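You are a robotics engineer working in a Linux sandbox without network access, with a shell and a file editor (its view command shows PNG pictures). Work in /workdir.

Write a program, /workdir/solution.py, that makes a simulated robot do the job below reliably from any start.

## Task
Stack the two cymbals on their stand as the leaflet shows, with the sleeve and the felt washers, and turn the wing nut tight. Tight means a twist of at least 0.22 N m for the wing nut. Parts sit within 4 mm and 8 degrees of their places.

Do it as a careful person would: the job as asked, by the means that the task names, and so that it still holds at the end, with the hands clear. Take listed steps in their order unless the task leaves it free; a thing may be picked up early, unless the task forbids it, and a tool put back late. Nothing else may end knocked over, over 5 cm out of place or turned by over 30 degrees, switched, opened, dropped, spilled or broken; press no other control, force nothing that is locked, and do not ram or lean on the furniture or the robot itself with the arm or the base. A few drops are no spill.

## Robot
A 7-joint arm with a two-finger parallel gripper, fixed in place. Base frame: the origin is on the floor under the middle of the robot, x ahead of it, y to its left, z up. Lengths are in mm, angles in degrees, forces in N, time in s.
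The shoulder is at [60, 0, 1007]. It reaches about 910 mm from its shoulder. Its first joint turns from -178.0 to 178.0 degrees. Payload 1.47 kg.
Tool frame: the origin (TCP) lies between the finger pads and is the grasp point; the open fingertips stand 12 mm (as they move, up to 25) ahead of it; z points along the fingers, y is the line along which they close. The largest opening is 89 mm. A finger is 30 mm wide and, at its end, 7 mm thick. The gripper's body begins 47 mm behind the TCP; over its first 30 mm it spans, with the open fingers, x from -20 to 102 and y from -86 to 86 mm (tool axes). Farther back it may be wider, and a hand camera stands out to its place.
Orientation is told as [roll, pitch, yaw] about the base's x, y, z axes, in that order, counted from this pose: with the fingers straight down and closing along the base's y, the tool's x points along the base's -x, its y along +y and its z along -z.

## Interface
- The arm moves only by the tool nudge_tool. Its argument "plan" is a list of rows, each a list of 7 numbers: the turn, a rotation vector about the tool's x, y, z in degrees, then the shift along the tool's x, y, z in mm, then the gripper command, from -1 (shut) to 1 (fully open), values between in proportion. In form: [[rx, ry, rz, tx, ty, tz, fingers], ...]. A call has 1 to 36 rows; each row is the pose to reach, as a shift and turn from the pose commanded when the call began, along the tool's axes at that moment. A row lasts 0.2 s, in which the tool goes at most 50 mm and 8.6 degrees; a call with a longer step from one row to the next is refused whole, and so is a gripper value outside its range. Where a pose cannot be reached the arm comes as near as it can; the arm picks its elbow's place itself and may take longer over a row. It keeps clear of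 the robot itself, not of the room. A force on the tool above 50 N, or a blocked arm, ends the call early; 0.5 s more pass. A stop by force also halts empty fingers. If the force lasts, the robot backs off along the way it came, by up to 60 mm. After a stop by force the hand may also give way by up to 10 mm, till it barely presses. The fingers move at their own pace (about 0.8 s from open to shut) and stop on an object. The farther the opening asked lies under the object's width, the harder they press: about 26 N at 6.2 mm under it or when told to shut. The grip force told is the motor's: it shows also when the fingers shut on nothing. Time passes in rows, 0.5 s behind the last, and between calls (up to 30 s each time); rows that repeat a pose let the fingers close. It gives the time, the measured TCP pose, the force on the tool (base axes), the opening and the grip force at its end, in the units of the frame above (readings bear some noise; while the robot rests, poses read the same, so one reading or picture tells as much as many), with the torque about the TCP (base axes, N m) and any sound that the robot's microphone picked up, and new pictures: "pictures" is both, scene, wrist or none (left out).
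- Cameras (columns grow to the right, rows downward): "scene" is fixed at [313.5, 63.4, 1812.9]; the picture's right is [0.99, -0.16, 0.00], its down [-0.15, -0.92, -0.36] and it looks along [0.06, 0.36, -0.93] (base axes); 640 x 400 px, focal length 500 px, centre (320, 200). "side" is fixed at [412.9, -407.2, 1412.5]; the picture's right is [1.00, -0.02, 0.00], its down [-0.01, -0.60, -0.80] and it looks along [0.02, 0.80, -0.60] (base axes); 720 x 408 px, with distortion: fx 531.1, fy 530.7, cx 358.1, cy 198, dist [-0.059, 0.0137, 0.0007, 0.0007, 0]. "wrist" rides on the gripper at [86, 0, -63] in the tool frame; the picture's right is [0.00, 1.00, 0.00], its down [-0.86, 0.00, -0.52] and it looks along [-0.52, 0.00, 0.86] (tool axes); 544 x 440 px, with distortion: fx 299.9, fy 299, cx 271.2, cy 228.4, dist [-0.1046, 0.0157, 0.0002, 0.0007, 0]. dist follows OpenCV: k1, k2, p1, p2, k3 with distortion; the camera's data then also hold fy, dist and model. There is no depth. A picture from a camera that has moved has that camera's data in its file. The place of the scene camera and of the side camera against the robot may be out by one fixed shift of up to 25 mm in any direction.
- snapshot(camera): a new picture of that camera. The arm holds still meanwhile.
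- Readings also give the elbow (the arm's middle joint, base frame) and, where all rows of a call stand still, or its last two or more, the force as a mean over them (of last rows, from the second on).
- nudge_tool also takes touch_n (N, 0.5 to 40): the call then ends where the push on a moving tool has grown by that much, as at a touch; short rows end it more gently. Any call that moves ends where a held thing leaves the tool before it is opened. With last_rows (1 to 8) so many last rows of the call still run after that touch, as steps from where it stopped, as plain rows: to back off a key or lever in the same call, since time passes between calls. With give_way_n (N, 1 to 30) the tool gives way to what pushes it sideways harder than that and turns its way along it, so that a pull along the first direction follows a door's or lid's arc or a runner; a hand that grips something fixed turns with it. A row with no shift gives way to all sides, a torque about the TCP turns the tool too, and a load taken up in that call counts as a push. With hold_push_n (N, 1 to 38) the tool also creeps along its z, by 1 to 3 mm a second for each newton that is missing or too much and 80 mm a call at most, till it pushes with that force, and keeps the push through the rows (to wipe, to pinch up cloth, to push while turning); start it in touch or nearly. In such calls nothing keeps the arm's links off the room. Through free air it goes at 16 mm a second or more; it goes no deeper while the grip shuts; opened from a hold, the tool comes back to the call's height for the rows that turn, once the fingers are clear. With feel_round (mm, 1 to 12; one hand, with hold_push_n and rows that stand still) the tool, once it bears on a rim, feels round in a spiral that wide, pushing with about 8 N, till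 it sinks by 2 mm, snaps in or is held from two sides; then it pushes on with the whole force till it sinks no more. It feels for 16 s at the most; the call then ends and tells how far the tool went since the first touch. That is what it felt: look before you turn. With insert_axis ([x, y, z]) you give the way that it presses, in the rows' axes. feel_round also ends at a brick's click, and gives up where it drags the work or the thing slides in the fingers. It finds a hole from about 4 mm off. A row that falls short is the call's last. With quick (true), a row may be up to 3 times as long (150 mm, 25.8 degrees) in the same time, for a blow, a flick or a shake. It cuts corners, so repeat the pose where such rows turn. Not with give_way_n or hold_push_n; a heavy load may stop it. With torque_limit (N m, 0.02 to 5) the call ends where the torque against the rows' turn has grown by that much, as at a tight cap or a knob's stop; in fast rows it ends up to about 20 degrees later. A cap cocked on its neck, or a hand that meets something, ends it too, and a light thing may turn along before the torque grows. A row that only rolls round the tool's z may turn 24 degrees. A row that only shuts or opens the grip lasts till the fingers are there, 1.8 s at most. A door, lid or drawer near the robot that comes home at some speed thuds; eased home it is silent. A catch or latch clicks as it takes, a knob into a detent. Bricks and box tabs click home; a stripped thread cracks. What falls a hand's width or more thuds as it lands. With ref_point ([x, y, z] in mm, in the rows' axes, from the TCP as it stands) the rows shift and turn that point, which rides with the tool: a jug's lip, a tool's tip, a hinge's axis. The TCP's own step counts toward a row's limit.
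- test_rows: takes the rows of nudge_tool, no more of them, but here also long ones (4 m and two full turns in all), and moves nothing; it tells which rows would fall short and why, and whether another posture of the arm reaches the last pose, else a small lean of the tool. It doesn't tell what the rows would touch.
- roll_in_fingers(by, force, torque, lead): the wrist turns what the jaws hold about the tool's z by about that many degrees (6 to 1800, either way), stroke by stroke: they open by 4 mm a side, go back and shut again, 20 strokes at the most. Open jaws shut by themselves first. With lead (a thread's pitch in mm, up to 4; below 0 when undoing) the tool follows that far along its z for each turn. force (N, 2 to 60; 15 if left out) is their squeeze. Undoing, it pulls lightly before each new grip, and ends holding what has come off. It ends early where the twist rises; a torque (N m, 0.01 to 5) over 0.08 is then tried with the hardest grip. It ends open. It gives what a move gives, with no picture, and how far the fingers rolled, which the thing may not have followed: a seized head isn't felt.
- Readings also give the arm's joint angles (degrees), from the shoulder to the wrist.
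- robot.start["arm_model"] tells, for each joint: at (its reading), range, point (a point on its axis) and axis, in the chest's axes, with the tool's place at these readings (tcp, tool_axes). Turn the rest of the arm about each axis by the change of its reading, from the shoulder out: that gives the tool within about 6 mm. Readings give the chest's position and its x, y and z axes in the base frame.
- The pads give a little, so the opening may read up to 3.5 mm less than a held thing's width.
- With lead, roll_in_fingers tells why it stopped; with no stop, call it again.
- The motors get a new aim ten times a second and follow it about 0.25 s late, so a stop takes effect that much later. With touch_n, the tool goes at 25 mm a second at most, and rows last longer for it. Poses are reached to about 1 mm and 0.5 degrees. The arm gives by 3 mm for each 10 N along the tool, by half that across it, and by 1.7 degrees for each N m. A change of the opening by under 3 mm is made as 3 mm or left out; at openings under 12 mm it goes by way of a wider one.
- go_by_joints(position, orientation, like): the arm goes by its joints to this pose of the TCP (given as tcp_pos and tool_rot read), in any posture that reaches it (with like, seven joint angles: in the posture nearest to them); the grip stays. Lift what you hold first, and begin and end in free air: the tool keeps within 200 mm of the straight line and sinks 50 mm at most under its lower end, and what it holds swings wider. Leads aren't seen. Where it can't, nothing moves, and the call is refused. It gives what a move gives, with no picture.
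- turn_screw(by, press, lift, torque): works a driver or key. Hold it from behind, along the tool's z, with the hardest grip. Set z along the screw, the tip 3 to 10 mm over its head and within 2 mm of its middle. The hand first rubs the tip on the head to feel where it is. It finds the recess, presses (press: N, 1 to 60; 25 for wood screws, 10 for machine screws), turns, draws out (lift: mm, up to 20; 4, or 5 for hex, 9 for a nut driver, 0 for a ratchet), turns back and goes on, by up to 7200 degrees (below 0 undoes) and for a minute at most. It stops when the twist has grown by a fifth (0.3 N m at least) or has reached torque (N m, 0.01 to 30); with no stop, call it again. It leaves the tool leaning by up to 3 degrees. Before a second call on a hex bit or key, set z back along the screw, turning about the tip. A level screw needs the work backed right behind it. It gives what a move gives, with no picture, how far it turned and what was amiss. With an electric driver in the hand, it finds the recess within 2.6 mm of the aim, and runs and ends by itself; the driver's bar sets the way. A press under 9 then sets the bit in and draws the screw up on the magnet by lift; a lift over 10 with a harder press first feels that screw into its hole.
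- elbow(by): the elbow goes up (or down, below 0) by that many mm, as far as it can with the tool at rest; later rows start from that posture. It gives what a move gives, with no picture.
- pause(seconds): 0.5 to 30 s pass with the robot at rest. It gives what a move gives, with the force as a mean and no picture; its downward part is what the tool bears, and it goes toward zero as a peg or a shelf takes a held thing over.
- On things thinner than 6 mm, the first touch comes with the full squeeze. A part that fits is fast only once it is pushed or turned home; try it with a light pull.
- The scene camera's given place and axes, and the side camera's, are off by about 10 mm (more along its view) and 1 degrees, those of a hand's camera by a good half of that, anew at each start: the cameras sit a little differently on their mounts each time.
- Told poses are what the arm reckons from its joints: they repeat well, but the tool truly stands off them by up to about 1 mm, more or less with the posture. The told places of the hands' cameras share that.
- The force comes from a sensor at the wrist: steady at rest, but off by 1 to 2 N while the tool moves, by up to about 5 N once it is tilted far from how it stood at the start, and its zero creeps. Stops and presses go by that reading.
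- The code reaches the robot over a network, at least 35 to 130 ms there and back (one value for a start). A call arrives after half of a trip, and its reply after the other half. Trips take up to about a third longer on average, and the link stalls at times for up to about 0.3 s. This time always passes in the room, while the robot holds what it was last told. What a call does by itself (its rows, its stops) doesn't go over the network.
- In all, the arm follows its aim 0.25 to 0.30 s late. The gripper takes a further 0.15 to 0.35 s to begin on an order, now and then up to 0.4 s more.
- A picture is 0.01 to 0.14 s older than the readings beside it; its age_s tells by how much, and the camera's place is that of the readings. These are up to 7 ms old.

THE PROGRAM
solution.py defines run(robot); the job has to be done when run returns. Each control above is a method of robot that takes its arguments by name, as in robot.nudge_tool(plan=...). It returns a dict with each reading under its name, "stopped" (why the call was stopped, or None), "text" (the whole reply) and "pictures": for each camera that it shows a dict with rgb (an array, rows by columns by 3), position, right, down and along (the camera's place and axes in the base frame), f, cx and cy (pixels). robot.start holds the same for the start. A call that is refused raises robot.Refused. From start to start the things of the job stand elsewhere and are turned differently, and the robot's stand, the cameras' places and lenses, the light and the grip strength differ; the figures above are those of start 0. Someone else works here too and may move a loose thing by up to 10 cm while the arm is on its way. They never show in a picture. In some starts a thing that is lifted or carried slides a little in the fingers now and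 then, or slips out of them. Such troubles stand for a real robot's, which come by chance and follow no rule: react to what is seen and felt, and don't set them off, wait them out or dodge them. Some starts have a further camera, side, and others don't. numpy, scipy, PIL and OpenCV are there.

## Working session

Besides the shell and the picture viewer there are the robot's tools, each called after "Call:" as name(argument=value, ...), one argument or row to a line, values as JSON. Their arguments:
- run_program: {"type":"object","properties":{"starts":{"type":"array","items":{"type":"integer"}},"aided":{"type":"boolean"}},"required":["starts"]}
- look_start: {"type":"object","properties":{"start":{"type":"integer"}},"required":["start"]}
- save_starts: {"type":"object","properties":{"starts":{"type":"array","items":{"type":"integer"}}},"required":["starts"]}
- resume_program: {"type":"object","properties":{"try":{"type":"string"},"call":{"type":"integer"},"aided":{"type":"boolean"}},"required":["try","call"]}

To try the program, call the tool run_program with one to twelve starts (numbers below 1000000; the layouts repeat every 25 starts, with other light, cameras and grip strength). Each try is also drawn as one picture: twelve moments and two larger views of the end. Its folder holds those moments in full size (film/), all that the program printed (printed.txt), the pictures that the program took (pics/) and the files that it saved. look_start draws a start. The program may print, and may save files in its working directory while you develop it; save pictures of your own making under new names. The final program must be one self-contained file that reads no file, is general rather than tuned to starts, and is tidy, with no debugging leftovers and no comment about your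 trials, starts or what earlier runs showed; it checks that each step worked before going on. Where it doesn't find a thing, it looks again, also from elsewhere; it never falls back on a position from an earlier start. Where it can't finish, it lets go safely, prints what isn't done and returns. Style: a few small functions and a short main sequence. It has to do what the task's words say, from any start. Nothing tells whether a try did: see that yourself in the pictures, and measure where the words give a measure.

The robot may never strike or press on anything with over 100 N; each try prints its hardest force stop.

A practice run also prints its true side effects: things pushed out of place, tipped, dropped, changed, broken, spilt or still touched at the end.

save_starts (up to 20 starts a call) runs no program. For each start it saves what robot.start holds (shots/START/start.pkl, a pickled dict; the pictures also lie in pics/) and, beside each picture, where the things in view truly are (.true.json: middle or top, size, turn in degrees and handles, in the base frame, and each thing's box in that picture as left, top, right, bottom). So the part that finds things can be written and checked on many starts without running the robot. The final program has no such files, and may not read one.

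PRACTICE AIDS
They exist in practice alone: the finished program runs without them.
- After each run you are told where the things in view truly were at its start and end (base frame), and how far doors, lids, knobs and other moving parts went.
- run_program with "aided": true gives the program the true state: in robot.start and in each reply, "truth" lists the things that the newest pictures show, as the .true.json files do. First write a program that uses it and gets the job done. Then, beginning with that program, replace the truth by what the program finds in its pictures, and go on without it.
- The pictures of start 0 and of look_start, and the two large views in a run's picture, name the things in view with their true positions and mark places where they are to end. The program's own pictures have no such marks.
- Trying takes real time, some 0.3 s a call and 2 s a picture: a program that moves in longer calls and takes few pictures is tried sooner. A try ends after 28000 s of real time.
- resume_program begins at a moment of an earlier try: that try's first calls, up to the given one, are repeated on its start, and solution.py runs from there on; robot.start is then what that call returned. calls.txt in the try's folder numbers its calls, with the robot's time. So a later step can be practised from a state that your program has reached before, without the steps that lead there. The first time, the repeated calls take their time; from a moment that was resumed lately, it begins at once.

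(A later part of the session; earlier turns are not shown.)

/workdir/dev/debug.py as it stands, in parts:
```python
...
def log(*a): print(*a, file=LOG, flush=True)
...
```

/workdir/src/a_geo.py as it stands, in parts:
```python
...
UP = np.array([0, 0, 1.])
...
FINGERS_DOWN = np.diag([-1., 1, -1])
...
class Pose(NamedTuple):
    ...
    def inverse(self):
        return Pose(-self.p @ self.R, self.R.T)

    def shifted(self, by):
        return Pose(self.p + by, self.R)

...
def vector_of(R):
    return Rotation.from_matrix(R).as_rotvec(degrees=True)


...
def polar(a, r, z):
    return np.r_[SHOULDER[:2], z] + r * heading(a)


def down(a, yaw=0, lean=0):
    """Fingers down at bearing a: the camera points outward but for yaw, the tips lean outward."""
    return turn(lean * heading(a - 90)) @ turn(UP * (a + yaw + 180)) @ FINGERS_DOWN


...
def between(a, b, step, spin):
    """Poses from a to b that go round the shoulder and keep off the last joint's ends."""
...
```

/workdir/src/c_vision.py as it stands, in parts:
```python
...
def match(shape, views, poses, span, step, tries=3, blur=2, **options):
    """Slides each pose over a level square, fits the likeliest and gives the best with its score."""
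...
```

```bash
cd /workdir; cat > dev/lg.sh <<'E'
#!/bin/bash
# usage: lg.sh RUN from to
awk -v a=$2 -v b=$3 '{ if ($0 ~ /^  [0-9]/) n=$1; if (n>=a && n<=b) print }' /workdir/runs/$1/log.txt | grep -v "look_from\|untwist" | sed -e 's/ J\[[^]]*\]//' -e 's/  */ /g' | cut -c1-190
E
chmod +x dev/lg.sh
cat > dev/sum.sh <<'E'
#!/bin/bash
for r in "$@"; do echo "#### $r"; awk '{ if ($0 ~ /^  [0-9]/) {n=$1; if ($3!=last) {if (last!="" && last!~/look_from|untwist|let_go|run|init|pick/) printf "%s:%d@%d ", last, c, n; c=0; last=$3}; c++} else if ($0 ~ /^SETBACK in put_on|^follow True/) printf "\n   !! %s @%d\n", $0, n; else if ($0 ~ /^==/ && $0!=p) {p=$0; printf "\n%s ", $0} }' /workdir/runs/$r/log.txt; echo; done
E
chmod +x dev/sum.sh; dev/sum.sh 017_start20 017_start45;  dev/lg.sh 017_start20 108 140
```

```text
#### 017_start20

== sleeve thread_on:2@52 tap_past:8@60 thread_on:1@61 
== red felt thread_on:2@84 tap_past:4@88 thread_on:1@89 
== large cymbal thread_on:2@112 tap_past:4@116 thread_on:4@120 
   !! SETBACK in put_on the large cymbal was not where it was expected @128

#### 017_start45

== sleeve thread_on:2@54 tap_past:2@56 thread_on:1@57 
== red felt 
   !! SETBACK in put_on the fingers did not get the red felt @76

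   !! SETBACK in put_on the red felt was not where it was expected @81
thread_on:2@108 tap_past:4@112 thread_on:1@113 
== large cymbal thread_on:2@136 tap_past:4@140 thread_on:1@141 
== first black felt thread_on:2@166 tap_past:4@170 thread_on:1@171 
== small cymbal thread_on:2@196 tap_past:4@200 thread_on:4@204 thread_on:2@223 tap_past:4@227 thread_on:2@229 
== second black felt thread_on:2@257 tap_past:8@265 thread_on:1@266 
== wing nut set_down:4@293 thread_on:2@308 tap_past:2@310 put_on:1@311 tighten:1117@1436 
 108 199s pick_cymbal [303.7 498.9 846.9] tw[75 39 45] F[-0.1, -0.2, -2.4] M-0.03 w2.4/21.1 | [287.0, 594.0, 830.0] t16 hand [-1.3 3.1 98. ]
 109 203s thread_on [494.3 266. 925. ] tw[91 30 28] F[-0.1, 0.3, -2.4] M-0.01 w2.4/21.2 | [503.0, 364.0, 929.0] t4 hand [-0.9 3.2 98.4]
follow False [503.3 363.9 740.6] score 0.60
in_hand prior [ 0. -4.9 98.5] seen [ 0.4 -4.8 103.9] turn [-0.5 2.9 -0.2] score 0.60 prior err [ 0.8 -1.2 -0.9] tilt 3.8/4 seen err [ 1.7 4.1 -0.6] tilt 4.3/4
 111 204s thread_on [493.3 266.5 911.3] tw[91 31 28] F[-0.4, 0.0, -2.2] M-0.07 w2.4/21.4 | [502.0, 364.0, 915.0] t4 hand [-0.8 3.5 97.9]
 112 206s tap_past [493.8 266.3 898.1] tw[90 30 28] F[0.1, 0.0, -2.0] M0.03 w2.4/21.2 | [503.0, 364.0, 901.0] t4 hand [-0.4 3.6 98.1]
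 113 207s tap_past [494. 265.9 889.7] tw[90 30 29] F[0.0, -0.1, -2.4] M0.01 w2.4/21.2 | [503.0, 364.0, 893.0] t4 hand [-0.8 3.6 98.5]
 114 208s tap_past [493.9 266.6 880.7] tw[90 31 28] F[0.1, -0.1, -2.4] M0.02 w2.4/21.1 | [503.0, 364.0, 884.0] t4 hand [-0.4 3.7 97.8]
 115 210s tap_past [494. 266.4 875.6] tw[90 31 28] F[0.4, -0.8, -0.4] M0.07 w2.4/21.1 TOUCH | [503.0, 364.0, 879.0] t4 hand [-0.5 3.1 98. ]
 116 211s thread_on [494.3 266.6 876.5] tw[89 30 28] F[-0.1, -0.3, 0.3] M0.02 w2.4/20.7 TOUCH | [503.0, 365.0, 879.0] t4 hand [-0.6 2.3 98.8]
 117 212s thread_on [494.7 266.8 877.5] tw[89 30 28] F[-0.1, -0.3, -0.2] M0.02 w2.4/21.2 TOUCH | [503.0, 365.0, 879.0] t5 hand [-0.6 2.8 98.5]
 118 214s thread_on [495.1 266.9 877.1] tw[89 30 28] F[0.0, -0.4, 0.3] M0.02 w2.4/20.7 TOUCH | [503.0, 365.0, 879.0] t4 hand [-0.8 2.6 98.4]
 119 215s thread_on [495.6 266.8 877.3] tw[89 30 28] F[-0.5, -0.7, 0.8] M0.03 w2.4/21.5 TOUCH | [503.0, 365.0, 879.0] t5 hand [-1.2 2.2 98.5]
 120 216s let_go [495.6 266.7 876.7] tw[88 29 28] F[-0.4, -0.1, -0.1] M-0.06 w14.0/0.1 | [503.0, 364.0, 879.0] t8 hand [-1.1 0.9 97.6]
 121 220s let_go [492.3 221.9 871. ] tw[89 26 25] F[-0.1, 0.0, 0.0] M-0.01 w14.0/0.0 | [503.0, 361.0, 878.0] t23 hand [ -1.4 -2.4 139.7]
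== large cymbal
recognise 0.23 [503.3 349.9 887.7] tilt 0.8
SETBACK in locate the large cymbal was not where it was expected
SETBACK in put_on the large cymbal was not where it was expected
== large cymbal
```

```bash
cd /workdir; dev/lg.sh 017_start45 196 230 | cut -c1-150;  dev/lg.sh 017_start45 268 345 | cut -c1-170
```

```text
 196 360s tap_past [495.4 290.7 899.2] tw[90 32 30] F[1.5, -0.2, -2.8] M0.23 w2.4/24.5 | [503.0, 364.0, 903.0] t4 hand [ 0.5 1.5 73.8]
 197 362s tap_past [495.5 290.8 890.8] tw[90 32 30] F[1.8, -0.4, -2.8] M0.27 w2.4/25.4 | [503.0, 364.0, 894.0] t4 hand [ 0.5 1.8 73.6]
 198 363s tap_past [496. 290.6 881.3] tw[90 32 30] F[1.8, -0.3, -2.5] M0.27 w2.4/24.8 | [503.0, 364.0, 885.0] t4 hand [-0.7 1.5 73.8]
 199 364s tap_past [495.4 290.3 879.8] tw[88 31 31] F[1.4, -0.4, -3.0] M0.21 w2.4/24.8 TOUCH | [503.0, 364.0, 881.0] t6 hand [ 0.5 1.1 74.1]
 200 366s thread_on [495.8 290. 882.8] tw[85 31 31] F[1.4, -0.6, -0.6] M0.26 w2.4/24.7 TOUCH | [503.0, 364.0, 881.0] t8 hand [-0.2 0.2 74.4]
 201 367s thread_on [496.1 290. 882.9] tw[85 30 31] F[1.3, -0.9, 0.0] M0.24 w2.4/25.3 TOUCH | [503.0, 364.0, 881.0] t8 hand [-0.2 0.1 74.3]
 202 368s thread_on [496. 290.3 883.6] tw[84 30 31] F[1.3, -1.0, -0.1] M0.23 w2.4/25.3 TOUCH | [503.0, 364.0, 880.0] t9 hand [-0.4 1. 74.1]
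 203 369s thread_on [496.4 290.2 884.1] tw[84 30 31] F[1.2, -0.9, 0.3] M0.25 w2.4/24.3 TOUCH | [503.0, 364.0, 880.0] t9 hand [-0.5 1. 74.2]
 204 371s let_go [496.2 290.3 883.3] tw[83 30 32] F[1.8, -0.3, -1.1] M0.28 w14.0/0.2 | [503.0, 363.0, 880.0] t14 hand [-0.8 -1.2 73.1]
 205 374s let_go [491.8 245.9 877.9] tw[83 27 29] F[1.9, -0.2, -1.0] M0.28 w14.0/0.0 | [503.0, 363.0, 880.0] t14 hand [ -1.1 -9.3 117.3]
== small cymbal
recognise 0.70 [502.9 362.7 887.6] tilt 12.5
located small cymbal [502.9 362.7 887.6] err [-0.6 -1.8 0.2] tilt 12.5/14
 214 390s pick_cymbal [491.9 253.1 923.3] tw[55 18 33] F[1.4, -0.7, -1.3] M0.18 w34.0/0.1 | [503.0, 363.0, 880.0] t14 hand [ -0.2 -23.2 116.3]
 215 394s pick_cymbal [494.7 296.3 894.5] tw[55 20 37] F[0.9, -0.5, -1.0] M0.13 w34.0/0.0 | [503.0, 363.0, 880.0] t14 hand [ 1.8 -24.6 64.2]
 216 396s pick_cymbal [497.7 292.9 919. ] tw[78 28 32] F[1.1, -1.5, -2.4] M0.21 w13.6/0.8 | [502.0, 362.0, 893.0] t27 hand [-2.8 16.1 72.1]
 217 397s pick_cymbal [495.6 293.6 911.6] tw[78 28 32] F[1.3, -0.4, -1.0] M0.19 w2.4/25.2 | [501.0, 364.0, 900.0] t16 hand [-1.1 1.4 71.5]
 218 398s pick_cymbal [495.6 293.6 911.6] tw[78 28 32] F[1.3, -0.2, -1.3] M0.2 w2.4/24.9 | [501.0, 364.0, 900.0] t16 hand [-1.1 1.4 71.5]
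 219 400s pick_cymbal [495.7 293.7 936.6] tw[78 28 32] F[1.5, -0.4, -3.4] M0.22 w2.4/24.3 | [501.0, 364.0, 925.0] t16 hand [-1.2 1.4 71.4]
 220 402s thread_on [496.3 290.7 927. ] tw[90 32 30] F[1.6, -0.3, -3.2] M0.24 w2.4/24.7 | [502.0, 362.0, 931.0] t4 hand [-1.4 1.1 71.6]
follow False [502.8 363.1 740.5] score 0.41
in_hand prior [ 0. -5.4 73.4] seen [-0.2 -4.7 62.3] turn [-0.7 1.1 -1.6] score 0.58 prior err [ 1.5 0.6 -0.9] tilt 3.9/4 seen err [ 0.3 -10.4 -2.3] ti
 222 403s thread_on [494.8 290.7 912. ] tw[90 32 30] F[1.7, -0.2, -3.1] M0.26 w2.4/24.8 | [501.0, 362.0, 916.0] t4 hand [-0.9 1.1 71.7]
 223 405s tap_past [495.7 290.8 899.8] tw[89 32 30] F[1.5, -0.2, -3.2] M0.23 w2.4/25.4 | [502.0, 362.0, 903.0] t4 hand [-0.8 1.3 71.5]
 224 406s tap_past [495.9 291.3 890.3] tw[90 32 30] F[2.0, -0.2, -3.1] M0.3 w2.4/25.1 | [502.0, 362.0, 894.0] t4 hand [-1. 1.5 71. ]
 225 408s tap_past [496.3 290. 882.3] tw[90 32 30] F[1.7, -0.2, -3.3] M0.26 w2.4/24.8 | [502.0, 361.0, 886.0] t4 hand [-1.4 1.5 71.3]
 226 409s tap_past [495.6 291. 879.9] tw[88 32 30] F[1.5, -0.4, -1.8] M0.27 w2.4/25.0 TOUCH | [501.0, 362.0, 882.0] t5 hand [-1.5 0.7 71.2]
 227 410s thread_on [496. 290.5 883.1] tw[86 31 30] F[1.4, 0.0, -1.3] M0.27 w2.4/25.3 TOUCH | [501.0, 362.0, 882.0] t8 hand [-1.6 0.8 71.7]
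 228 411s thread_on [496. 290.2 879.9] tw[83 30 31] F[1.6, -0.2, 0.2] M0.23 w2.4/25.1 | [502.0, 362.0, 876.0] t10 hand [-1.3 0.4 72.1]
 229 412s let_go [496.1 290.1 878.5] tw[83 30 32] F[1.6, -0.6, -1.6] M0.25 w14.0/0.1 | [502.0, 362.0, 875.0] t5 hand [-1.4 -0.5 72.2]
 230 415s let_go [491.7 245. 872.6] tw[84 27 28] F[1.3, 0.0, -1.1] M0.19 w14.0/0.1 | [502.0, 362.0, 873.0] t0 hand [ -1.6 -6.9 117.2]
== small cymbal
recognise 0.73 [503.6 363.8 883.9] tilt 0.2
located second black felt [503.6 363.8 883.9] err [-0.4 -0.2 0.9] tilt 0.0/0
== wing nut
recognise 0.51 [745.9 82.4 749.6] tilt 1.3
located wing nut [745.9 82.6 749.6] err [-0.1 -1.4 0.1] tilt 0.0/0
 280 507s pick_small [745.5 83. 848.1] tw[ 0 0 77] F[0.3, -0.4, 0.1] M-0.01 w29.5/0.1 | [746.0, 84.0, 761.0] t0 hand [-0.5 -0.8 87.1]
 281 508s pick_small [747.5 82.9 806.4] tw[ 0 0 77] F[0.0, -0.2, 2.1] M-0.01 w29.5/0.1 | [746.0, 84.0, 761.0] t0 hand [-1.7 1.4 45.4]
 282 512s pick_small [744.3 82.3 773.9] tw[ 0 0 77] F[-0.4, 0.1, 2.8] M-0.03 w29.5/0.0 | [746.0, 84.0, 760.0] t0 hand [-1. -2.3 13.9]
 283 513s pick_small [744.9 82.5 845. ] tw[ 0 0 77] F[0.0, 0.0, -0.1] M-0.01 w29.5/0.1 | [746.0, 84.0, 761.0] t0 hand [-1. -1.5 84. ]
 284 517s pick_small [747.2 82.4 810.6] tw[ 0 0 -13] F[0.0, -0.1, -0.3] M-0.01 w60.8/0.0 | [746.0, 84.0, 761.0] t0 hand [-0.8 -2. 49.6]
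 285 520s pick_small [746.2 83. 782.1] tw[ 0 -1 -13] F[0.3, -0.1, 0.0] M-0.02 w60.8/0.0 | [746.0, 84.0, 761.0] t0 hand [ 0.3 -1. 21.1]
 286 522s pick_small [745.8 82.7 782.2] tw[ 0 -1 -13] F[0.6, -0.2, -0.2] M-0.02 w48.9/27.9 | [746.0, 83.0, 761.0] t0 hand [ 0.5 -0.2 21.2]
 287 525s pick_small [745.6 82.5 807.3] tw[ 0 -1 -13] F[0.0, -0.2, -0.5] M-0.01 w48.9/27.8 | [746.0, 83.0, 785.0] t0 hand [ 0.7 -0.3 22.3]
 288 526s pick_small [746. 82.3 853.3] tw[ 0 0 -13] F[0.2, -0.1, -0.7] M-0.01 w48.9/27.5 | [746.0, 83.0, 832.0] t1 hand [ 0.2 -0.7 21.3]
 289 531s set_down [555.2 196.5 802.5] tw[ 0 0 -28] F[0.3, 0.0, -0.2] M-0.01 w48.9/27.3 | [556.0, 197.0, 781.0] t0 hand [ 0.9 0.3 21.5]
 290 534s set_down [553.6 194.9 773.5] tw[ 0 -1 -29] F[0.1, -0.1, 0.2] M-0.01 w48.9/27.5 TOUCH | [554.0, 195.0, 752.0] t0 hand [ 0.6 0.3 21.5]
 291 535s set_down [553.7 195. 773.5] tw[ 0 -1 -29] F[0.3, 0.1, -0.1] M-0.01 w62.9/0.0 | [554.0, 195.0, 752.0] t0 hand [ 0.5 0.3 21.5]
 292 536s set_down [553.4 195.3 843.2] tw[ 0 -1 -29] F[0.4, -0.3, -0.4] M-0.01 w62.9/0.0 | [554.0, 195.0, 752.0] t0 hand [ 1.3 0.8 91.2]
== wing nut
recognise 0.50 [554.2 194.7 740.8] tilt 0.4
located wing nut [554.1 194.6 740.8] err [ 0.1 -0.4 0.3] tilt 0.0/0
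 299 550s pick_small [554.1 193.9 838.3] tw[ 0 0 62] F[0.5, -0.1, -0.6] M-0.01 w30.4/0.0 | [554.0, 195.0, 752.0] t0 hand [-0.5 -0.9 86.3]
 300 552s pick_small [554.4 194.7 793.6] tw[ 0 0 62] F[0.0, 0.1, -0.4] M-0.01 w30.4/0.0 | [554.0, 195.0, 752.0] t0 hand [-0.6 0.1 41.6]
 301 554s pick_small [553.9 195.4 769. ] tw[ 0 0 62] F[0.3, -0.1, -0.1] M-0.01 w30.4/0.1 | [554.0, 195.0, 752.0] t0 hand [ 0.3 0.3 17. ]
 302 556s pick_small [554. 195.4 769. ] tw[ 0 0 62] F[0.5, -0.2, 0.0] M0.0 w20.9/27.8 | [554.0, 196.0, 752.0] t0 hand [-0.4 -0.4 17. ]
 303 558s pick_small [553.8 195.2 794.5] tw[ 0 0 62] F[0.1, -0.1, -0.5] M-0.01 w20.9/28.4 | [554.0, 195.0, 777.0] t0 hand [ 0.2 0.1 17.5]
 304 559s pick_small [554.5 194.6 838.8] tw[ 0 0 62] F[0.5, 0.0, -0.4] M0.0 w20.9/28.3 | [554.0, 195.0, 821.0] t1 hand [-0.5 -0.1 17.8]
 305 566s thread_on [502.6 362.7 966. ] tw[ 0 0 -120] F[0.3, 0.0, -0.6] M0.0 w20.9/27.4 | [502.0, 363.0, 949.0] t0 hand [ 0.7 0.1 17. ]
follow False [502.8 363.1 740.5] score 0.60
in_hand prior [ 0.4 0. 28.2] seen [-1.5 -0.1 29.4] turn [ 0.8 -0.5 -1. ] score 0.34 prior err [ 0.2 -0.2 0.3] tilt 0.4/0 seen err [ 2. -0.8 -0.9] tilt 1.0/0
 307 568s thread_on [503. 363.4 949.6] tw[ 0 0 -120] F[0.4, 0.1, -0.3] M-0.01 w20.9/27.8 | [503.0, 364.0, 932.0] t0 hand [ 0.2 0.6 17.6]
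 308 570s tap_past [502.8 362.6 938.2] tw[ 1 0 -120] F[0.4, -0.1, -0.6] M0.0 w20.9/27.6 | [502.0, 363.0, 921.0] t0 hand [ 0.7 0.2 17.2]
 309 571s tap_past [502.9 363.6 931.2] tw[ 1 0 -120] F[0.1, 0.1, 0.2] M-0.01 w20.9/28.2 TOUCH | [503.0, 364.0, 914.0] t0 hand [-0.1 0.5 17.2]
 310 578s put_on [502.8 364. 930.3] tw[ 0 0 110] F[-0.4, 0.8, 3.1] M0.02 w20.9/27.7 | [503.0, 364.0, 913.0] t0 hand [-0.1 -0.2 17.3]
 311 580s let_go [502.1 363.8 929.3] tw[ -1 0 110] F[0.5, -0.3, -0.2] M-0.01 w61.6/0.0 | [503.0, 364.0, 913.0] t0 hand [-0.1 -0.9 16.3]
 312 581s let_go [502.5 364.1 968.7] tw[ -1 0 110] F[0.4, 0.0, -0.6] M-0.02 w61.6/0.0 | [503.0, 364.0, 913.0] t0 hand [-0.3 -0.4 55.7]
== wing nut
recognise 0.61 [502.8 363.1 902.6] tilt 1.3
located wing nut [503. 363.2 902.6] err [ 0. -0.8 1.1] tilt 0.0/0
 319 599s tighten [502.4 363. 953.8] tw[ 0 0 -70] F[0.1, 0.0, -0.2] M-0.01 w61.6/0.0 | [503.0, 364.0, 913.0] t0 hand [ 0.5 1. 40.8]
 320 600s tighten [502.5 363.1 925. ] tw[ 0 0 -70] F[0.3, 0.0, 0.0] M-0.01 w61.6/0.0 | [503.0, 364.0, 913.0] t0 hand [ 0.7 0.8 12. ]
 321 601s tighten [502.6 363.2 925.5] tw[ 0 0 -70] F[0.2, 0.0, 0.0] M0.0 w61.6/0.0 | [503.0, 364.0, 913.0] t0 hand [ 0.7 0.6 12.5]
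 322 603s tighten [502.9 363.3 925.5] tw[ 0 0 -70] F[1.5, 0.4, 0.0] M-0.01 w20.9/27.6 | [503.0, 364.0, 913.0] t0 hand [ 0.7 0.3 12.5]
 323 608s tighten [502.7 363.9 925. ] tw[ 0 0 90] F[0.1, 0.3, 2.6] M0.03 w20.9/27.9 | [503.0, 364.0, 913.0] t0 hand [ 0.2 -0.3 12. ]
 324 610s tighten [502.5 363.5 924. ] tw[ 0 0 90] F[0.3, 0.1, -0.3] M-0.01 w61.6/0.2 | [503.0, 364.0, 913.0] t0 hand [-0. -0.7 11. ]
 325 615s tighten [503.6 363.2 925.1] tw[ 0 0 -90] F[0.3, 0.0, -0.4] M0.0 w61.6/0.0 | [503.0, 364.0, 913.0] t0 hand [ 1. 0. 12.1]
 326 616s tighten [501.8 363.2 925. ] tw[ 0 0 -90] F[0.5, 0.0, -0.1] M-0.01 w61.6/0.0 | [503.0, 364.0, 913.0] t0 hand [-0.2 1.4 12. ]
 327 617s tighten [502.6 363.7 925.1] tw[ 0 0 -90] F[2.5, 1.7, 0.0] M-0.01 w20.9/28.0 | [503.0, 364.0, 913.0] t0 hand [-0. 0.5 12.1]
 328 624s tighten [503.1 363.4 924.3] tw[ 0 0 90] F[2.6, 1.5, 0.6] M0.01 w20.9/27.8 | [503.0, 364.0, 912.0] t0 hand [-0.5 -0.3 12.3]
 329 626s tighten [502.6 363. 924. ] tw[ 0 0 90] F[0.4, 0.0, -0.3] M-0.01 w61.6/0.1 | [503.0, 364.0, 912.0] t0 hand [-0.5 -1. 12. ]
 330 631s tighten [502.4 363.6 924.4] tw[ 0 -1 -90] F[0.4, 0.0, -0.2] M-0.01 w61.6/0.0 | [503.0, 364.0, 912.0] t0 hand [ 0. 0.8 12.4]
 331 632s tighten [503.3 362.7 924.8] tw[ 0 0 -90] F[0.4, 0.1, 0.0] M-0.01 w61.6/0.1 | [503.0, 364.0, 912.0] t0 hand [ 1.2 0.6 12.8]
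 332 633s tighten [503.3 363.1 924.9] tw[ 0 0 -90] F[0.2, -0.6, -0.1] M-0.01 w20.9/28.2 | [503.0, 364.0, 912.0] t0 hand [ 0.9 0.3 12.9]
 333 642s tighten [502.5 363.8 924.4] tw[ 0 0 90] F[-1.2, 2.0, -0.2] M0.02 w20.9/28.0 | [503.0, 364.0, 911.0] t0 hand [ 0.2 -0.5 13.4]
 334 643s tighten [502.9 363.1 924.1] tw[ 0 0 90] F[0.2, -0.2, -0.1] M-0.01 w62.0/0.0 | [503.0, 364.0, 911.0] t0 hand [-0.6 -0.7 13.1]
 335 648s tighten [502.2 363.1 924.4] tw[ 0 0 -90] F[0.3, -0.1, -0.3] M-0.01 w62.0/0.0 | [503.0, 364.0, 911.0] t0 hand [ 0.3 1.2 13.4]
 336 649s tighten [502.8 363. 924.9] tw[ 0 0 -90] F[0.4, 0.0, -0.1] M-0.01 w62.0/0.0 | [503.0, 364.0, 911.0] t0 hand [ 0.6 0.8 13.9]
 337 651s tighten [503. 363.2 924.9] tw[ 0 0 -90] F[1.4, 0.8, 0.1] M-0.01 w20.9/27.2 | [503.0, 364.0, 911.0] t0 hand [ 0.6 0.5 13.9]
 338 657s tighten [502.7 363.6 924.4] tw[ 0 0 90] F[-1.8, 2.2, 0.0] M0.01 w20.9/27.8 | [503.0, 364.0, 911.0] t0 hand [-0.1 -0.5 13.4]
 339 659s tighten [503.4 363.1 924.5] tw[ 0 0 90] F[0.3, 0.0, 0.2] M-0.01 w62.0/0.0 | [503.0, 364.0, 911.0] t0 hand [-0.9 -0.2 13.5]
 340 664s tighten [503.1 362.4 924.1] tw[ 0 0 -90] F[0.2, 0.3, 0.1] M-0.01 w62.0/0.0 | [503.0, 364.0, 911.0] t0 hand [ 1.3 0.9 13.1]
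 341 665s tighten [502.3 363.7 925.2] tw[ 0 0 -90] F[0.0, 0.0, 0.0] M-0.01 w62.0/0.0 | [503.0, 364.0, 911.0] t0 hand [-0.2 0.7 14.2]
 342 667s tighten [502.7 363.8 925.2] tw[ 0 0 -90] F[0.5, 0.1, 0.2] M0.01 w20.9/27.3 | [503.0, 364.0, 911.0] t0 hand [-0. 0.4 14.2]
 343 672s tighten [502.9 363.4 924.6] tw[ 0 0 90] F[2.2, -2.1, 0.3] M0.03 w20.9/27.9 | [503.0, 364.0, 910.0] t0 hand [-0.4 -0.4 14.6]
 344 674s tighten [502.7 363.9 924.3] tw[ 0 0 90] F[0.5, 0.3, 0.1] M0.0 w62.4/0.1 | [503.0, 364.0, 910.0] t0 hand [ 0.1 -0.3 14.3]
 345 679s tighten [502.3 362.7 924.1] tw[ 0 0 -90] F[0.2, -0.1, -0.1] M0.0 w62.4/0.1 | [503.0, 364.0, 910.0] t0 hand [ 0.6 1.4 14.1]
```

```bash
cd /workdir; grep " tighten " runs/017_start45/log.txt | awk '$1>=375' | python3 -c "
import sys,re
prev=None
for l in sys.stdin:
    m=re.match(r'\s*(\d+) \S+ tighten \[(.*?)\] tw\[(.*?)\] F\[(.*?)\] M(\S+) w(\S+)/\S+ J\[.*?\] (.*?)\|',l)
    if not m: continue
    n=int(m[1])
    if n<470 or n%25==0 or n>1425: print(n,m[3].split()[2],m[5],m[6][:4],'S' if m[7].strip() else '',end=' | ')
"; grep " tighten " runs/017_start45/log.txt | awk '$1>=420 && $1<426' | cut -c1-200; ls runs/017_start45 | grep -v pkl; cat runs/017_start45/printed.txt | tail -5
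```

```text
375 -90 0.0 62.4  | 376 -90 0.0 62.4  | 377 -90 0.0 20.9  | 378 90 0.04 20.9  | 379 90 0.0 61.6  | 380 -90 -0.01 61.6  | 381 -90 0.0 61.6  | 382 -90 0.0 20.9  | 383 39 -0.19 19.6 S | 384 41 -0.19 19.6 S | 385 42 -0.14 19.6 S | 386 43 -0.11 19.2 S | 387 44 -0.08 19.6 S | 388 45 -0.19 19.6 S | 389 46 -0.04 19.6 S | 390 46 -0.18 19.6 S | 391 48 -0.18 19.6 S | 392 50 -0.17 19.2 S | 393 51 -0.13 19.6 S | 394 52 -0.05 19.6 S | 395 53 -0.15 19.2 S | 396 54 -0.03 19.6 S | 397 54 -0.19 19.6 S | 398 55 -0.13 19.2 S | 399 56 -0.15 19.6 S | 400 56 -0.07 19.2 S | 401 57 0.03 19.6 S | 402 57 0.0 19.6 S | 403 57 -0.04 19.6 S | 404 57 0.04 19.6 S | 405 57 -0.01 19.6 S | 406 58 -0.13 19.2 S | 407 59 -0.01 19.2 S | 408 59 -0.16 19.6 S | 409 60 0.05 19.6 S | 410 60 0.03 19.6 S | 411 61 -0.09 19.2 S | 412 62 -0.01 19.2 S | 413 62 0.05 19.6 S | 414 62 0.06 19.6 S | 415 62 0.1 19.6 S | 416 63 0.01 19.6 S | 417 63 0.04 19.6 S | 418 63 0.11 19.6 S | 419 63 0.04 19.6 S | 420 64 0.09 19.6 S | 421 64 -0.04 19.6 S | 422 64 -0.04 19.6 S | 423 65 -0.16 19.6 S | 424 67 -0.1 19.2 S | 425 67 0.03 19.6 S | 426 67 -0.03 19.6 S | 427 67 -0.03 19.6 S | 428 68 -0.02 19.6 S | 429 68 0.09 19.6 S | 430 68 -0.09 19.2 S | 431 68 0.06 19.6 S | 432 69 0.01 19.6 S | 433 69 0.08 19.6 S | 434 69 0.06 19.6 S | 435 69 0.06 19.6 S | 436 69 0.05 19.6 S | 437 69 0.09 19.6 S | 438 69 -0.04 19.6 S | 439 69 0.04 19.6 S | 440 70 0.1 19.6 S | 441 70 0.02 19.6 S | 442 70 -0.05 19.6 S | 443 71 -0.01 19.6 S | 444 71 0.02 19.6 S | 445 71 0.06 19.6 S | 446 71 -0.07 19.6 S | 447 71 0.01 19.6 S | 448 72 0.0 19.6 S | 449 72 0.11 19.6 S | 450 72 0.05 19.6 S | 451 72 0.05 19.6 S | 452 72 0.06 19.6 S | 453 73 -0.01 19.6 S | 454 73 0.01 19.6 S | 455 73 -0.02 19.6 S | 456 73 0.01 19.6 S | 457 73 -0.03 19.6 S | 458 73 0.0 19.6 S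 | 459 73 0.01 19.6 S | 460 74 0.09 19.6 S | 461 74 0.05 19.6 S | 462 74 0.12 19.6 S | 463 74 0.08 19.6 S | 464 74 0.07 19.6 S | 465 74 0.13 19.6 S | 466 74 0.03 19.6 S | 467 75 0.09 19.6 S | 468 75 0.0 19.6 S | 469 75 0.09 19.6 S | 475 76 0.13 19.6 S | 500 80 0.08 19.6 S | 525 82 0.08 19.6 S | 550 84 0.07 19.6 S | 575 -72 -0.31 19.6 S | 600 -51 0.09 19.6 S | 625 -51 0.08 19.6 S | 650 -51 0.05 19.6 S | 675 -50 0.08 19.6 S | 700 -50 0.07 19.6 S | 725 -49 0.05 19.6 S | 750 -48 0.06 19.6 S | 775 -48 0.02 19.6 S | 800 -47 0.05 19.6 S | 825 -43 0.03 19.6 S | 850 -40 0.11 19.6 S | 875 -38 0.1 19.6 S | 900 -38 0.08 19.6 S | 925 -38 0.07 19.6 S | 950 -35 0.07 19.6 S | 975 -34 0.06 19.6 S | 1000 -35 0.14 19.6 S | 1025 -35 0.06 19.6 S | 1050 -35 0.12 19.6 S | 1075 -34 0.07 19.6 S | 1100 -34 0.09 19.6 S | 1125 -34 0.08 19.6 S | 1150 -34 0.06 19.6 S | 1175 -34 0.13 19.6 S | 1200 -34 0.09 19.6 S | 1225 -34 0.11 19.6 S | 1250 -34 0.08 19.6 S | 1275 -34 0.1 19.6 S | 1300 -33 0.23 19.6 S | 1325 -32 0.07 19.6 S | 1350 -31 0.07 19.6 S | 1375 -31 0.02 19.6 S | 1400 -30 0.1 19.6 S | 1425 -29 0.08 19.6 S | 1426 -29 0.07 19.6 S | 1427 -29 0.07 19.6 S | 1428 -29 0.08 19.6 S | 1429 -29 0.08 19.6 S | 1430 -29 0.08 19.6 S | 1431 -29 0.07 19.6 S | 1432 -29 0.06 19.6 S | 1433 -29 0.22 19.6 S | 1434 -29 0.04 19.6 S | 1435 -30 0.77 18.1 S |   420 832s tighten [504.2 363.2 923.2] tw[-1  1 64] F[0.5, -0.5, 0.2] M0.09 w19.6/27.3 J[-13   4  62  61] stopped in row 2: the torque grew by the amount asked; the commanded pose is now the measu  | 
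  421 833s tighten [504.2 363.2 923.2] tw[-1  1 64] F[0.2, -0.1, 0.4] M-0.04 w19.6/28.1 J[-13   4  62  62] stopped in row 1: the torque grew by the amount asked; the commanded pose is now the measu  |
  422 834s tighten [504.3 363.2 923.3] tw[-1  1 64] F[0.4, -0.2, 0.0] M-0.04 w19.6/28.1 J[-13   4  62  62] stopped in row 2: the torque grew by the amount asked; the commanded pose is now the measu  |
  423 835s tighten [504.5 363.  923.3] tw[-1  1 65] F[0.7, -0.9, 0.1] M-0.16 w19.6/28.2 J[-13   4  62  62] stopped in row 2: the torque grew by the amount asked; the commanded pose is now the measu  |
  424 836s tighten [504.4 363.  923.2] tw[-1  1 67] F[1.0, -0.5, 0.0] M-0.1 w19.2/27.9 J[-13   4  62  64] stopped in row 2: the torque grew by the amount asked; the commanded pose is now the measu  | 
  425 836s tighten [504.4 363.  923.2] tw[-1  1 67] F[0.6, -0.1, 0.2] M0.03 w19.6/28.2 J[-13   4  62  64] stopped in row 2: the torque grew by the amount asked; the commanded pose is now the measu  | 
calls.txt
film
film.png
log.txt
pics
printed.txt
solution.py
the fingers did not get the red felt
the red felt was not where it was expected
```

```bash
cd /workdir; cat src/a_geo.py > solution.py; cat >> solution.py <<'E'
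np.set_printoptions(precision=2, suppress=True)
def run(robot):
    def pose(r): return Pose(np.array(r['tcp_pos']), Rotation.from_euler('xyz', r['tool_rot'], degrees=True).as_matrix() @ FINGERS_DOWN)
    S = dict(c=pose(robot.start))
    def go(*ts, **k):
        way=[]
        for a,b in zip((S['c'],*ts),ts): way+=between(a,b,k.pop('step',45),8.3)
        rows=[S['c'].inverse()@t for t in way]
        r=robot.nudge_tool(plan=[[*vector_of(t.R),*t.p,1] for t in rows],**k); S['c']=ts[-1]; S['r']=r
        return pose(r).p-ts[-1].p
    rng=np.random.default_rng(0)
    for i in range(10):
        t=Pose(polar(40+rng.normal()*5,570+rng.normal()*20,1000+rng.normal()*10),down(40,rng.uniform(-100,100)))
        print(go(t),'still',go(t,t),'wig',go(t.shifted(UP*2),t,t),'slow down',go(t.shifted(-UP*9),step=3,touch_n=3),'side',go(t.shifted([1,0,0]),t.shifted([1,0,0])), go(t.shifted([1,0,-9]),step=3,touch_n=3))
    print(S['r']['text'])
E
```

```text
(no output)
```

Call:
run_program(
  starts=[20],
  aided=true,
)

```text
start 20: the program ran to its end; ended at 89 s after 60 calls; force stops 0; side effects: none; picture: runs/018_start20/film.png
truly, at the start (base frame, mm): cymbal stand middle [503.0, 364.0, 823.0], turned -41.0 degrees; cymbal sleeve middle [670.0, 97.0, 771.0], turned 86.0 degrees; red felt washer middle [257.0, 370.0, 746.0], turned 175.0 degrees; large cymbal middle [288.0, 595.0, 800.0], turned -48.0 degrees; black felt washer middle [139.0, 495.0, 755.0], turned -135.0 degrees; small cymbal middle [768.0, 181.0, 801.0], turned -42.0 degrees; black felt washer middle [236.0, 473.0, 755.0], turned 67.0 degrees; wing nut middle [746.0, 83.0, 761.0], turned -70.0 degrees; felt board middle [255.0, 565.0, 779.0], turned -48.0 degrees
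truly, at the end (base frame, mm): cymbal stand middle [503.0, 364.0, 823.0], turned -41.0 degrees; cymbal sleeve middle [670.0, 97.0, 771.0], turned 86.0 degrees; red felt washer middle [257.0, 370.0, 746.0], turned 175.0 degrees; large cymbal middle [288.0, 595.0, 800.0], turned -48.0 degrees; black felt washer middle [139.0, 495.0, 755.0], turned -135.0 degrees; small cymbal middle [768.0, 181.0, 801.0], turned -42.0 degrees; black felt washer middle [236.0, 473.0, 755.0], turned 67.0 degrees; wing nut middle [746.0, 83.0, 761.0], turned -70.0 degrees; cymbal leaflet middle [729.0, 605.0, 873.0], turned -35.0 degrees; cymbal board middle [731.0, 140.0, 779.0], turned -42.0 degrees; felt board middle [255.0, 565.0, 779.0], turned -48.0 degrees
[-0.59  0.06 -0.8 ] still [-0.39 -0.24 -0.5 ] wig [-0.49  0.06 -0.1 ] slow down [-0.39 -0.04 -0.4 ] side [-0.09 -0.14  0.4 ] [0.21 0.16 0.1 ]
[ 0.46  0.53 -0.14] still [-0.04  0.13 -0.24] wig [-0.04  0.13 -0.24] slow down [-0.04 -0.07 -0.04] side [-0.34 -0.37 -0.44] [-0.14  0.13  0.26]
[-0.26 -0.15 -0.27] still [-0.26 -0.05 -0.37] wig [-0.36 -0.05 -0.17] slow down [-0.06  0.25  0.03] side [-0.46 -0.15  0.33] [-0.06 -0.05 -0.37]
[-0.27  0.39 -0.14] still [-0.17 -0.11 -0.14] wig [-0.17 -0.11 -0.34] slow down [-0.07 -0.01  0.46] side [ 0.03 -0.41  0.26] [ 0.03 -0.01 -0.14]
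[-0.01  0.19  0.38] still [-0.11  0.09 -0.12] wig [-0.31 -0.11 -0.02] slow down [-0.11 -0.01  0.18] side [ 0.09 -0.31 -0.12] [ 0.09 -0.21 -0.32]
[-0.16 -0.1  -0.15] still [-0.46  0.    0.15] wig [-0.26  0.   -0.05] slow down [-0.26  0.2  -0.45] side [ 0.24  0.4  -0.15] [ 0.24  0.   -0.35]
[-0.17  0.44 -0.67] still [ 0.03  0.44 -0.57] wig [-0.07  0.44 -0.17] slow down [-0.17 -0.36 -0.57] side [-0.07  0.34  0.03] [-0.17  0.74 -0.57]
[-0.41  0.55 -0.3 ] still [-0.41  0.35 -0.7 ] wig [-0.31  0.45 -0.6 ] slow down [0.19 0.65 0.3 ] side [-0.11  0.15 -0.  ] [-0.21  0.45 -0.  ]
[-0.28  0.68 -0.85] still [-0.38  0.58 -0.35] wig [-0.38  0.58 -0.55] slow down [ 0.02  0.58 -0.75] side [ 0.12  0.38 -0.45] [0.12 0.38 0.25]
[-0.45  0.26 -0.64] still [-0.05  0.46 -0.44] wig [-0.15  0.46 -0.14] slow down [-0.15  0.76 -0.44] side [-0.15  0.36  0.16] [-0.15  0.36 -0.64]
time_s: 89.4
tcp_pos: [515.6, 339.7, 998.2]
tool_rot: [0.0, 0.1, -168.6]
contact_force: [0.2, -0.4, 0.2]
moment: [0.05, 0.04, 0.0]
gripper_width: 88.8
grasp_force: 0.1
joint angles: [41.5, 18.4, -5.8, 88.3, 1.9, 73.3, 24.1]
elbow: [169.8, 90.0, 1268.9]
joints allow a turn about the tool's z of: [160.0, -200.0]
chest position: [-0.1, -0.0, 1006.9]
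chest axes: [[1.0, 0.0, 0.0], [0.0, 1.0, 0.0], [0.0, 0.0, 1.0]]
```

```bash
cd /workdir; sed -n 280,284p runs/017_start45/calls.txt | cut -c1-300; grep -n "^  28[0-3] " runs/017_start45/log.txt | cut -c1-140; grep -rhoi "stopped[^|]*" runs/0*/log.txt runs/0*/printed.txt 2>/dev/null | sed 's/[0-9]\+/N/g' | cut -c1-220 | sort | uniq -c | sort -rn | head -20
```

```text
280 507.4 s nudge_tool
281 508.4 s nudge_tool
282 511.9 s nudge_tool
283 512.9 s nudge_tool
284 516.8 s nudge_tool
272:  280 507s pick_small [745.5  83.  848.1] tw[ 0  0 77] F[0.3, -0.4, 0.1] M-0.01 w29.5/0.1 J[-23  20  72  69]   | [746.0, 84.0, 761.0] t0
273:  281 508s pick_small [747.5  82.9 806.4] tw[ 0  0 77] F[0.0, -0.2, 2.1] M-0.01 w29.5/0.1 J[-25  23  67  67]   | [746.0, 84.0, 761.0] t0
274:  282 512s pick_small [744.3  82.3 773.9] tw[ 0  0 77] F[-0.4, 0.1, 2.8] M-0.03 w29.5/0.0 J[-24  24  64  67]   | [746.0, 84.0, 760.0] t0
275:  283 513s pick_small [744.9  82.5 845. ] tw[ 0  0 77] F[0.0, 0.0, -0.1] M-0.01 w29.5/0.1 J[-25  22  71  68]   | [746.0, 84.0, 761.0] t0
   1048 stopped in row N: the torque grew by the amount asked; the commanded pose is now the measu  
     74 stopped in row N: the force on the tool changed by as much as was aske  
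      9 stopped in row N: the force on the tool changed by as much as was ask  
      9 stopped in row N: the force on the tool changed by as much a
      6 stopped in row N: the force on the tool changed by as much as was asked; the commanded pose now lies on the row's line, as far along as the tool got [-N.N, N.N, N.N]
      5 stopped in row N: the held thing left the tool; the commande
      5 stopped in row N: the force on the tool changed by as much 
      4 stopped in row N: the force on the tool changed by as much as was asked; the commanded pose now lies on the row's line, as far along as the tool got [N.N, N.N, N.N]
      4 stopped in row N: it sank and bears again, or is held from two sides; the commanded pose is now the measured one
      4 stopped in row N: it sank and bears again, or is held from t
      3 stopped in row N: the held thing left the tool; the commanded pose is now the measured one
      1 stopped': None, 'text': 'taken', 'taken': '', 'truth': [{'name': 'cymbal stand', 'centre': [N.N, N.N, N.N], 'size': [N.N, N.N, N.N], 'yaw': -N.N, 'tilt': N, 'foot_top_z': [N.N, N.N]}, {'name': 'cymbal sleeve', 'centre': 
      1 stopped in row N: the torque grew by the amount asked; the commanded pose is now the meas  
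      1 stopped in row N: the torque grew by the amount asked; the commanded p []
      1 stopped in row N: the torque grew by the 
      1 stopped in row N: the held thing left the tool; the commanded pose is now the measured one [N.N, N.N, -N.N]
      1 stopped in row N: the held thing left the tool; the commanded pose is now the measured one [-N.N, -N.N, N.N]
      1 stopped in row N: the force on the tool changed by as much as was asked; the commanded pose now lies on the row's line, as far along as the tool got [-N.N, N.N, -N.N]
      1 stopped in row N: the force on the tool changed by as much as was asked; the commanded pose now lies on the row's line, as far along as the tool got [-N.N, -N.N, N.N]
      1 stopped in row N: the force on the tool changed by as much as was asked; the commanded pose now lies on the row's line, as far along as the tool got [-N.N, -N.N, -N.N]
```

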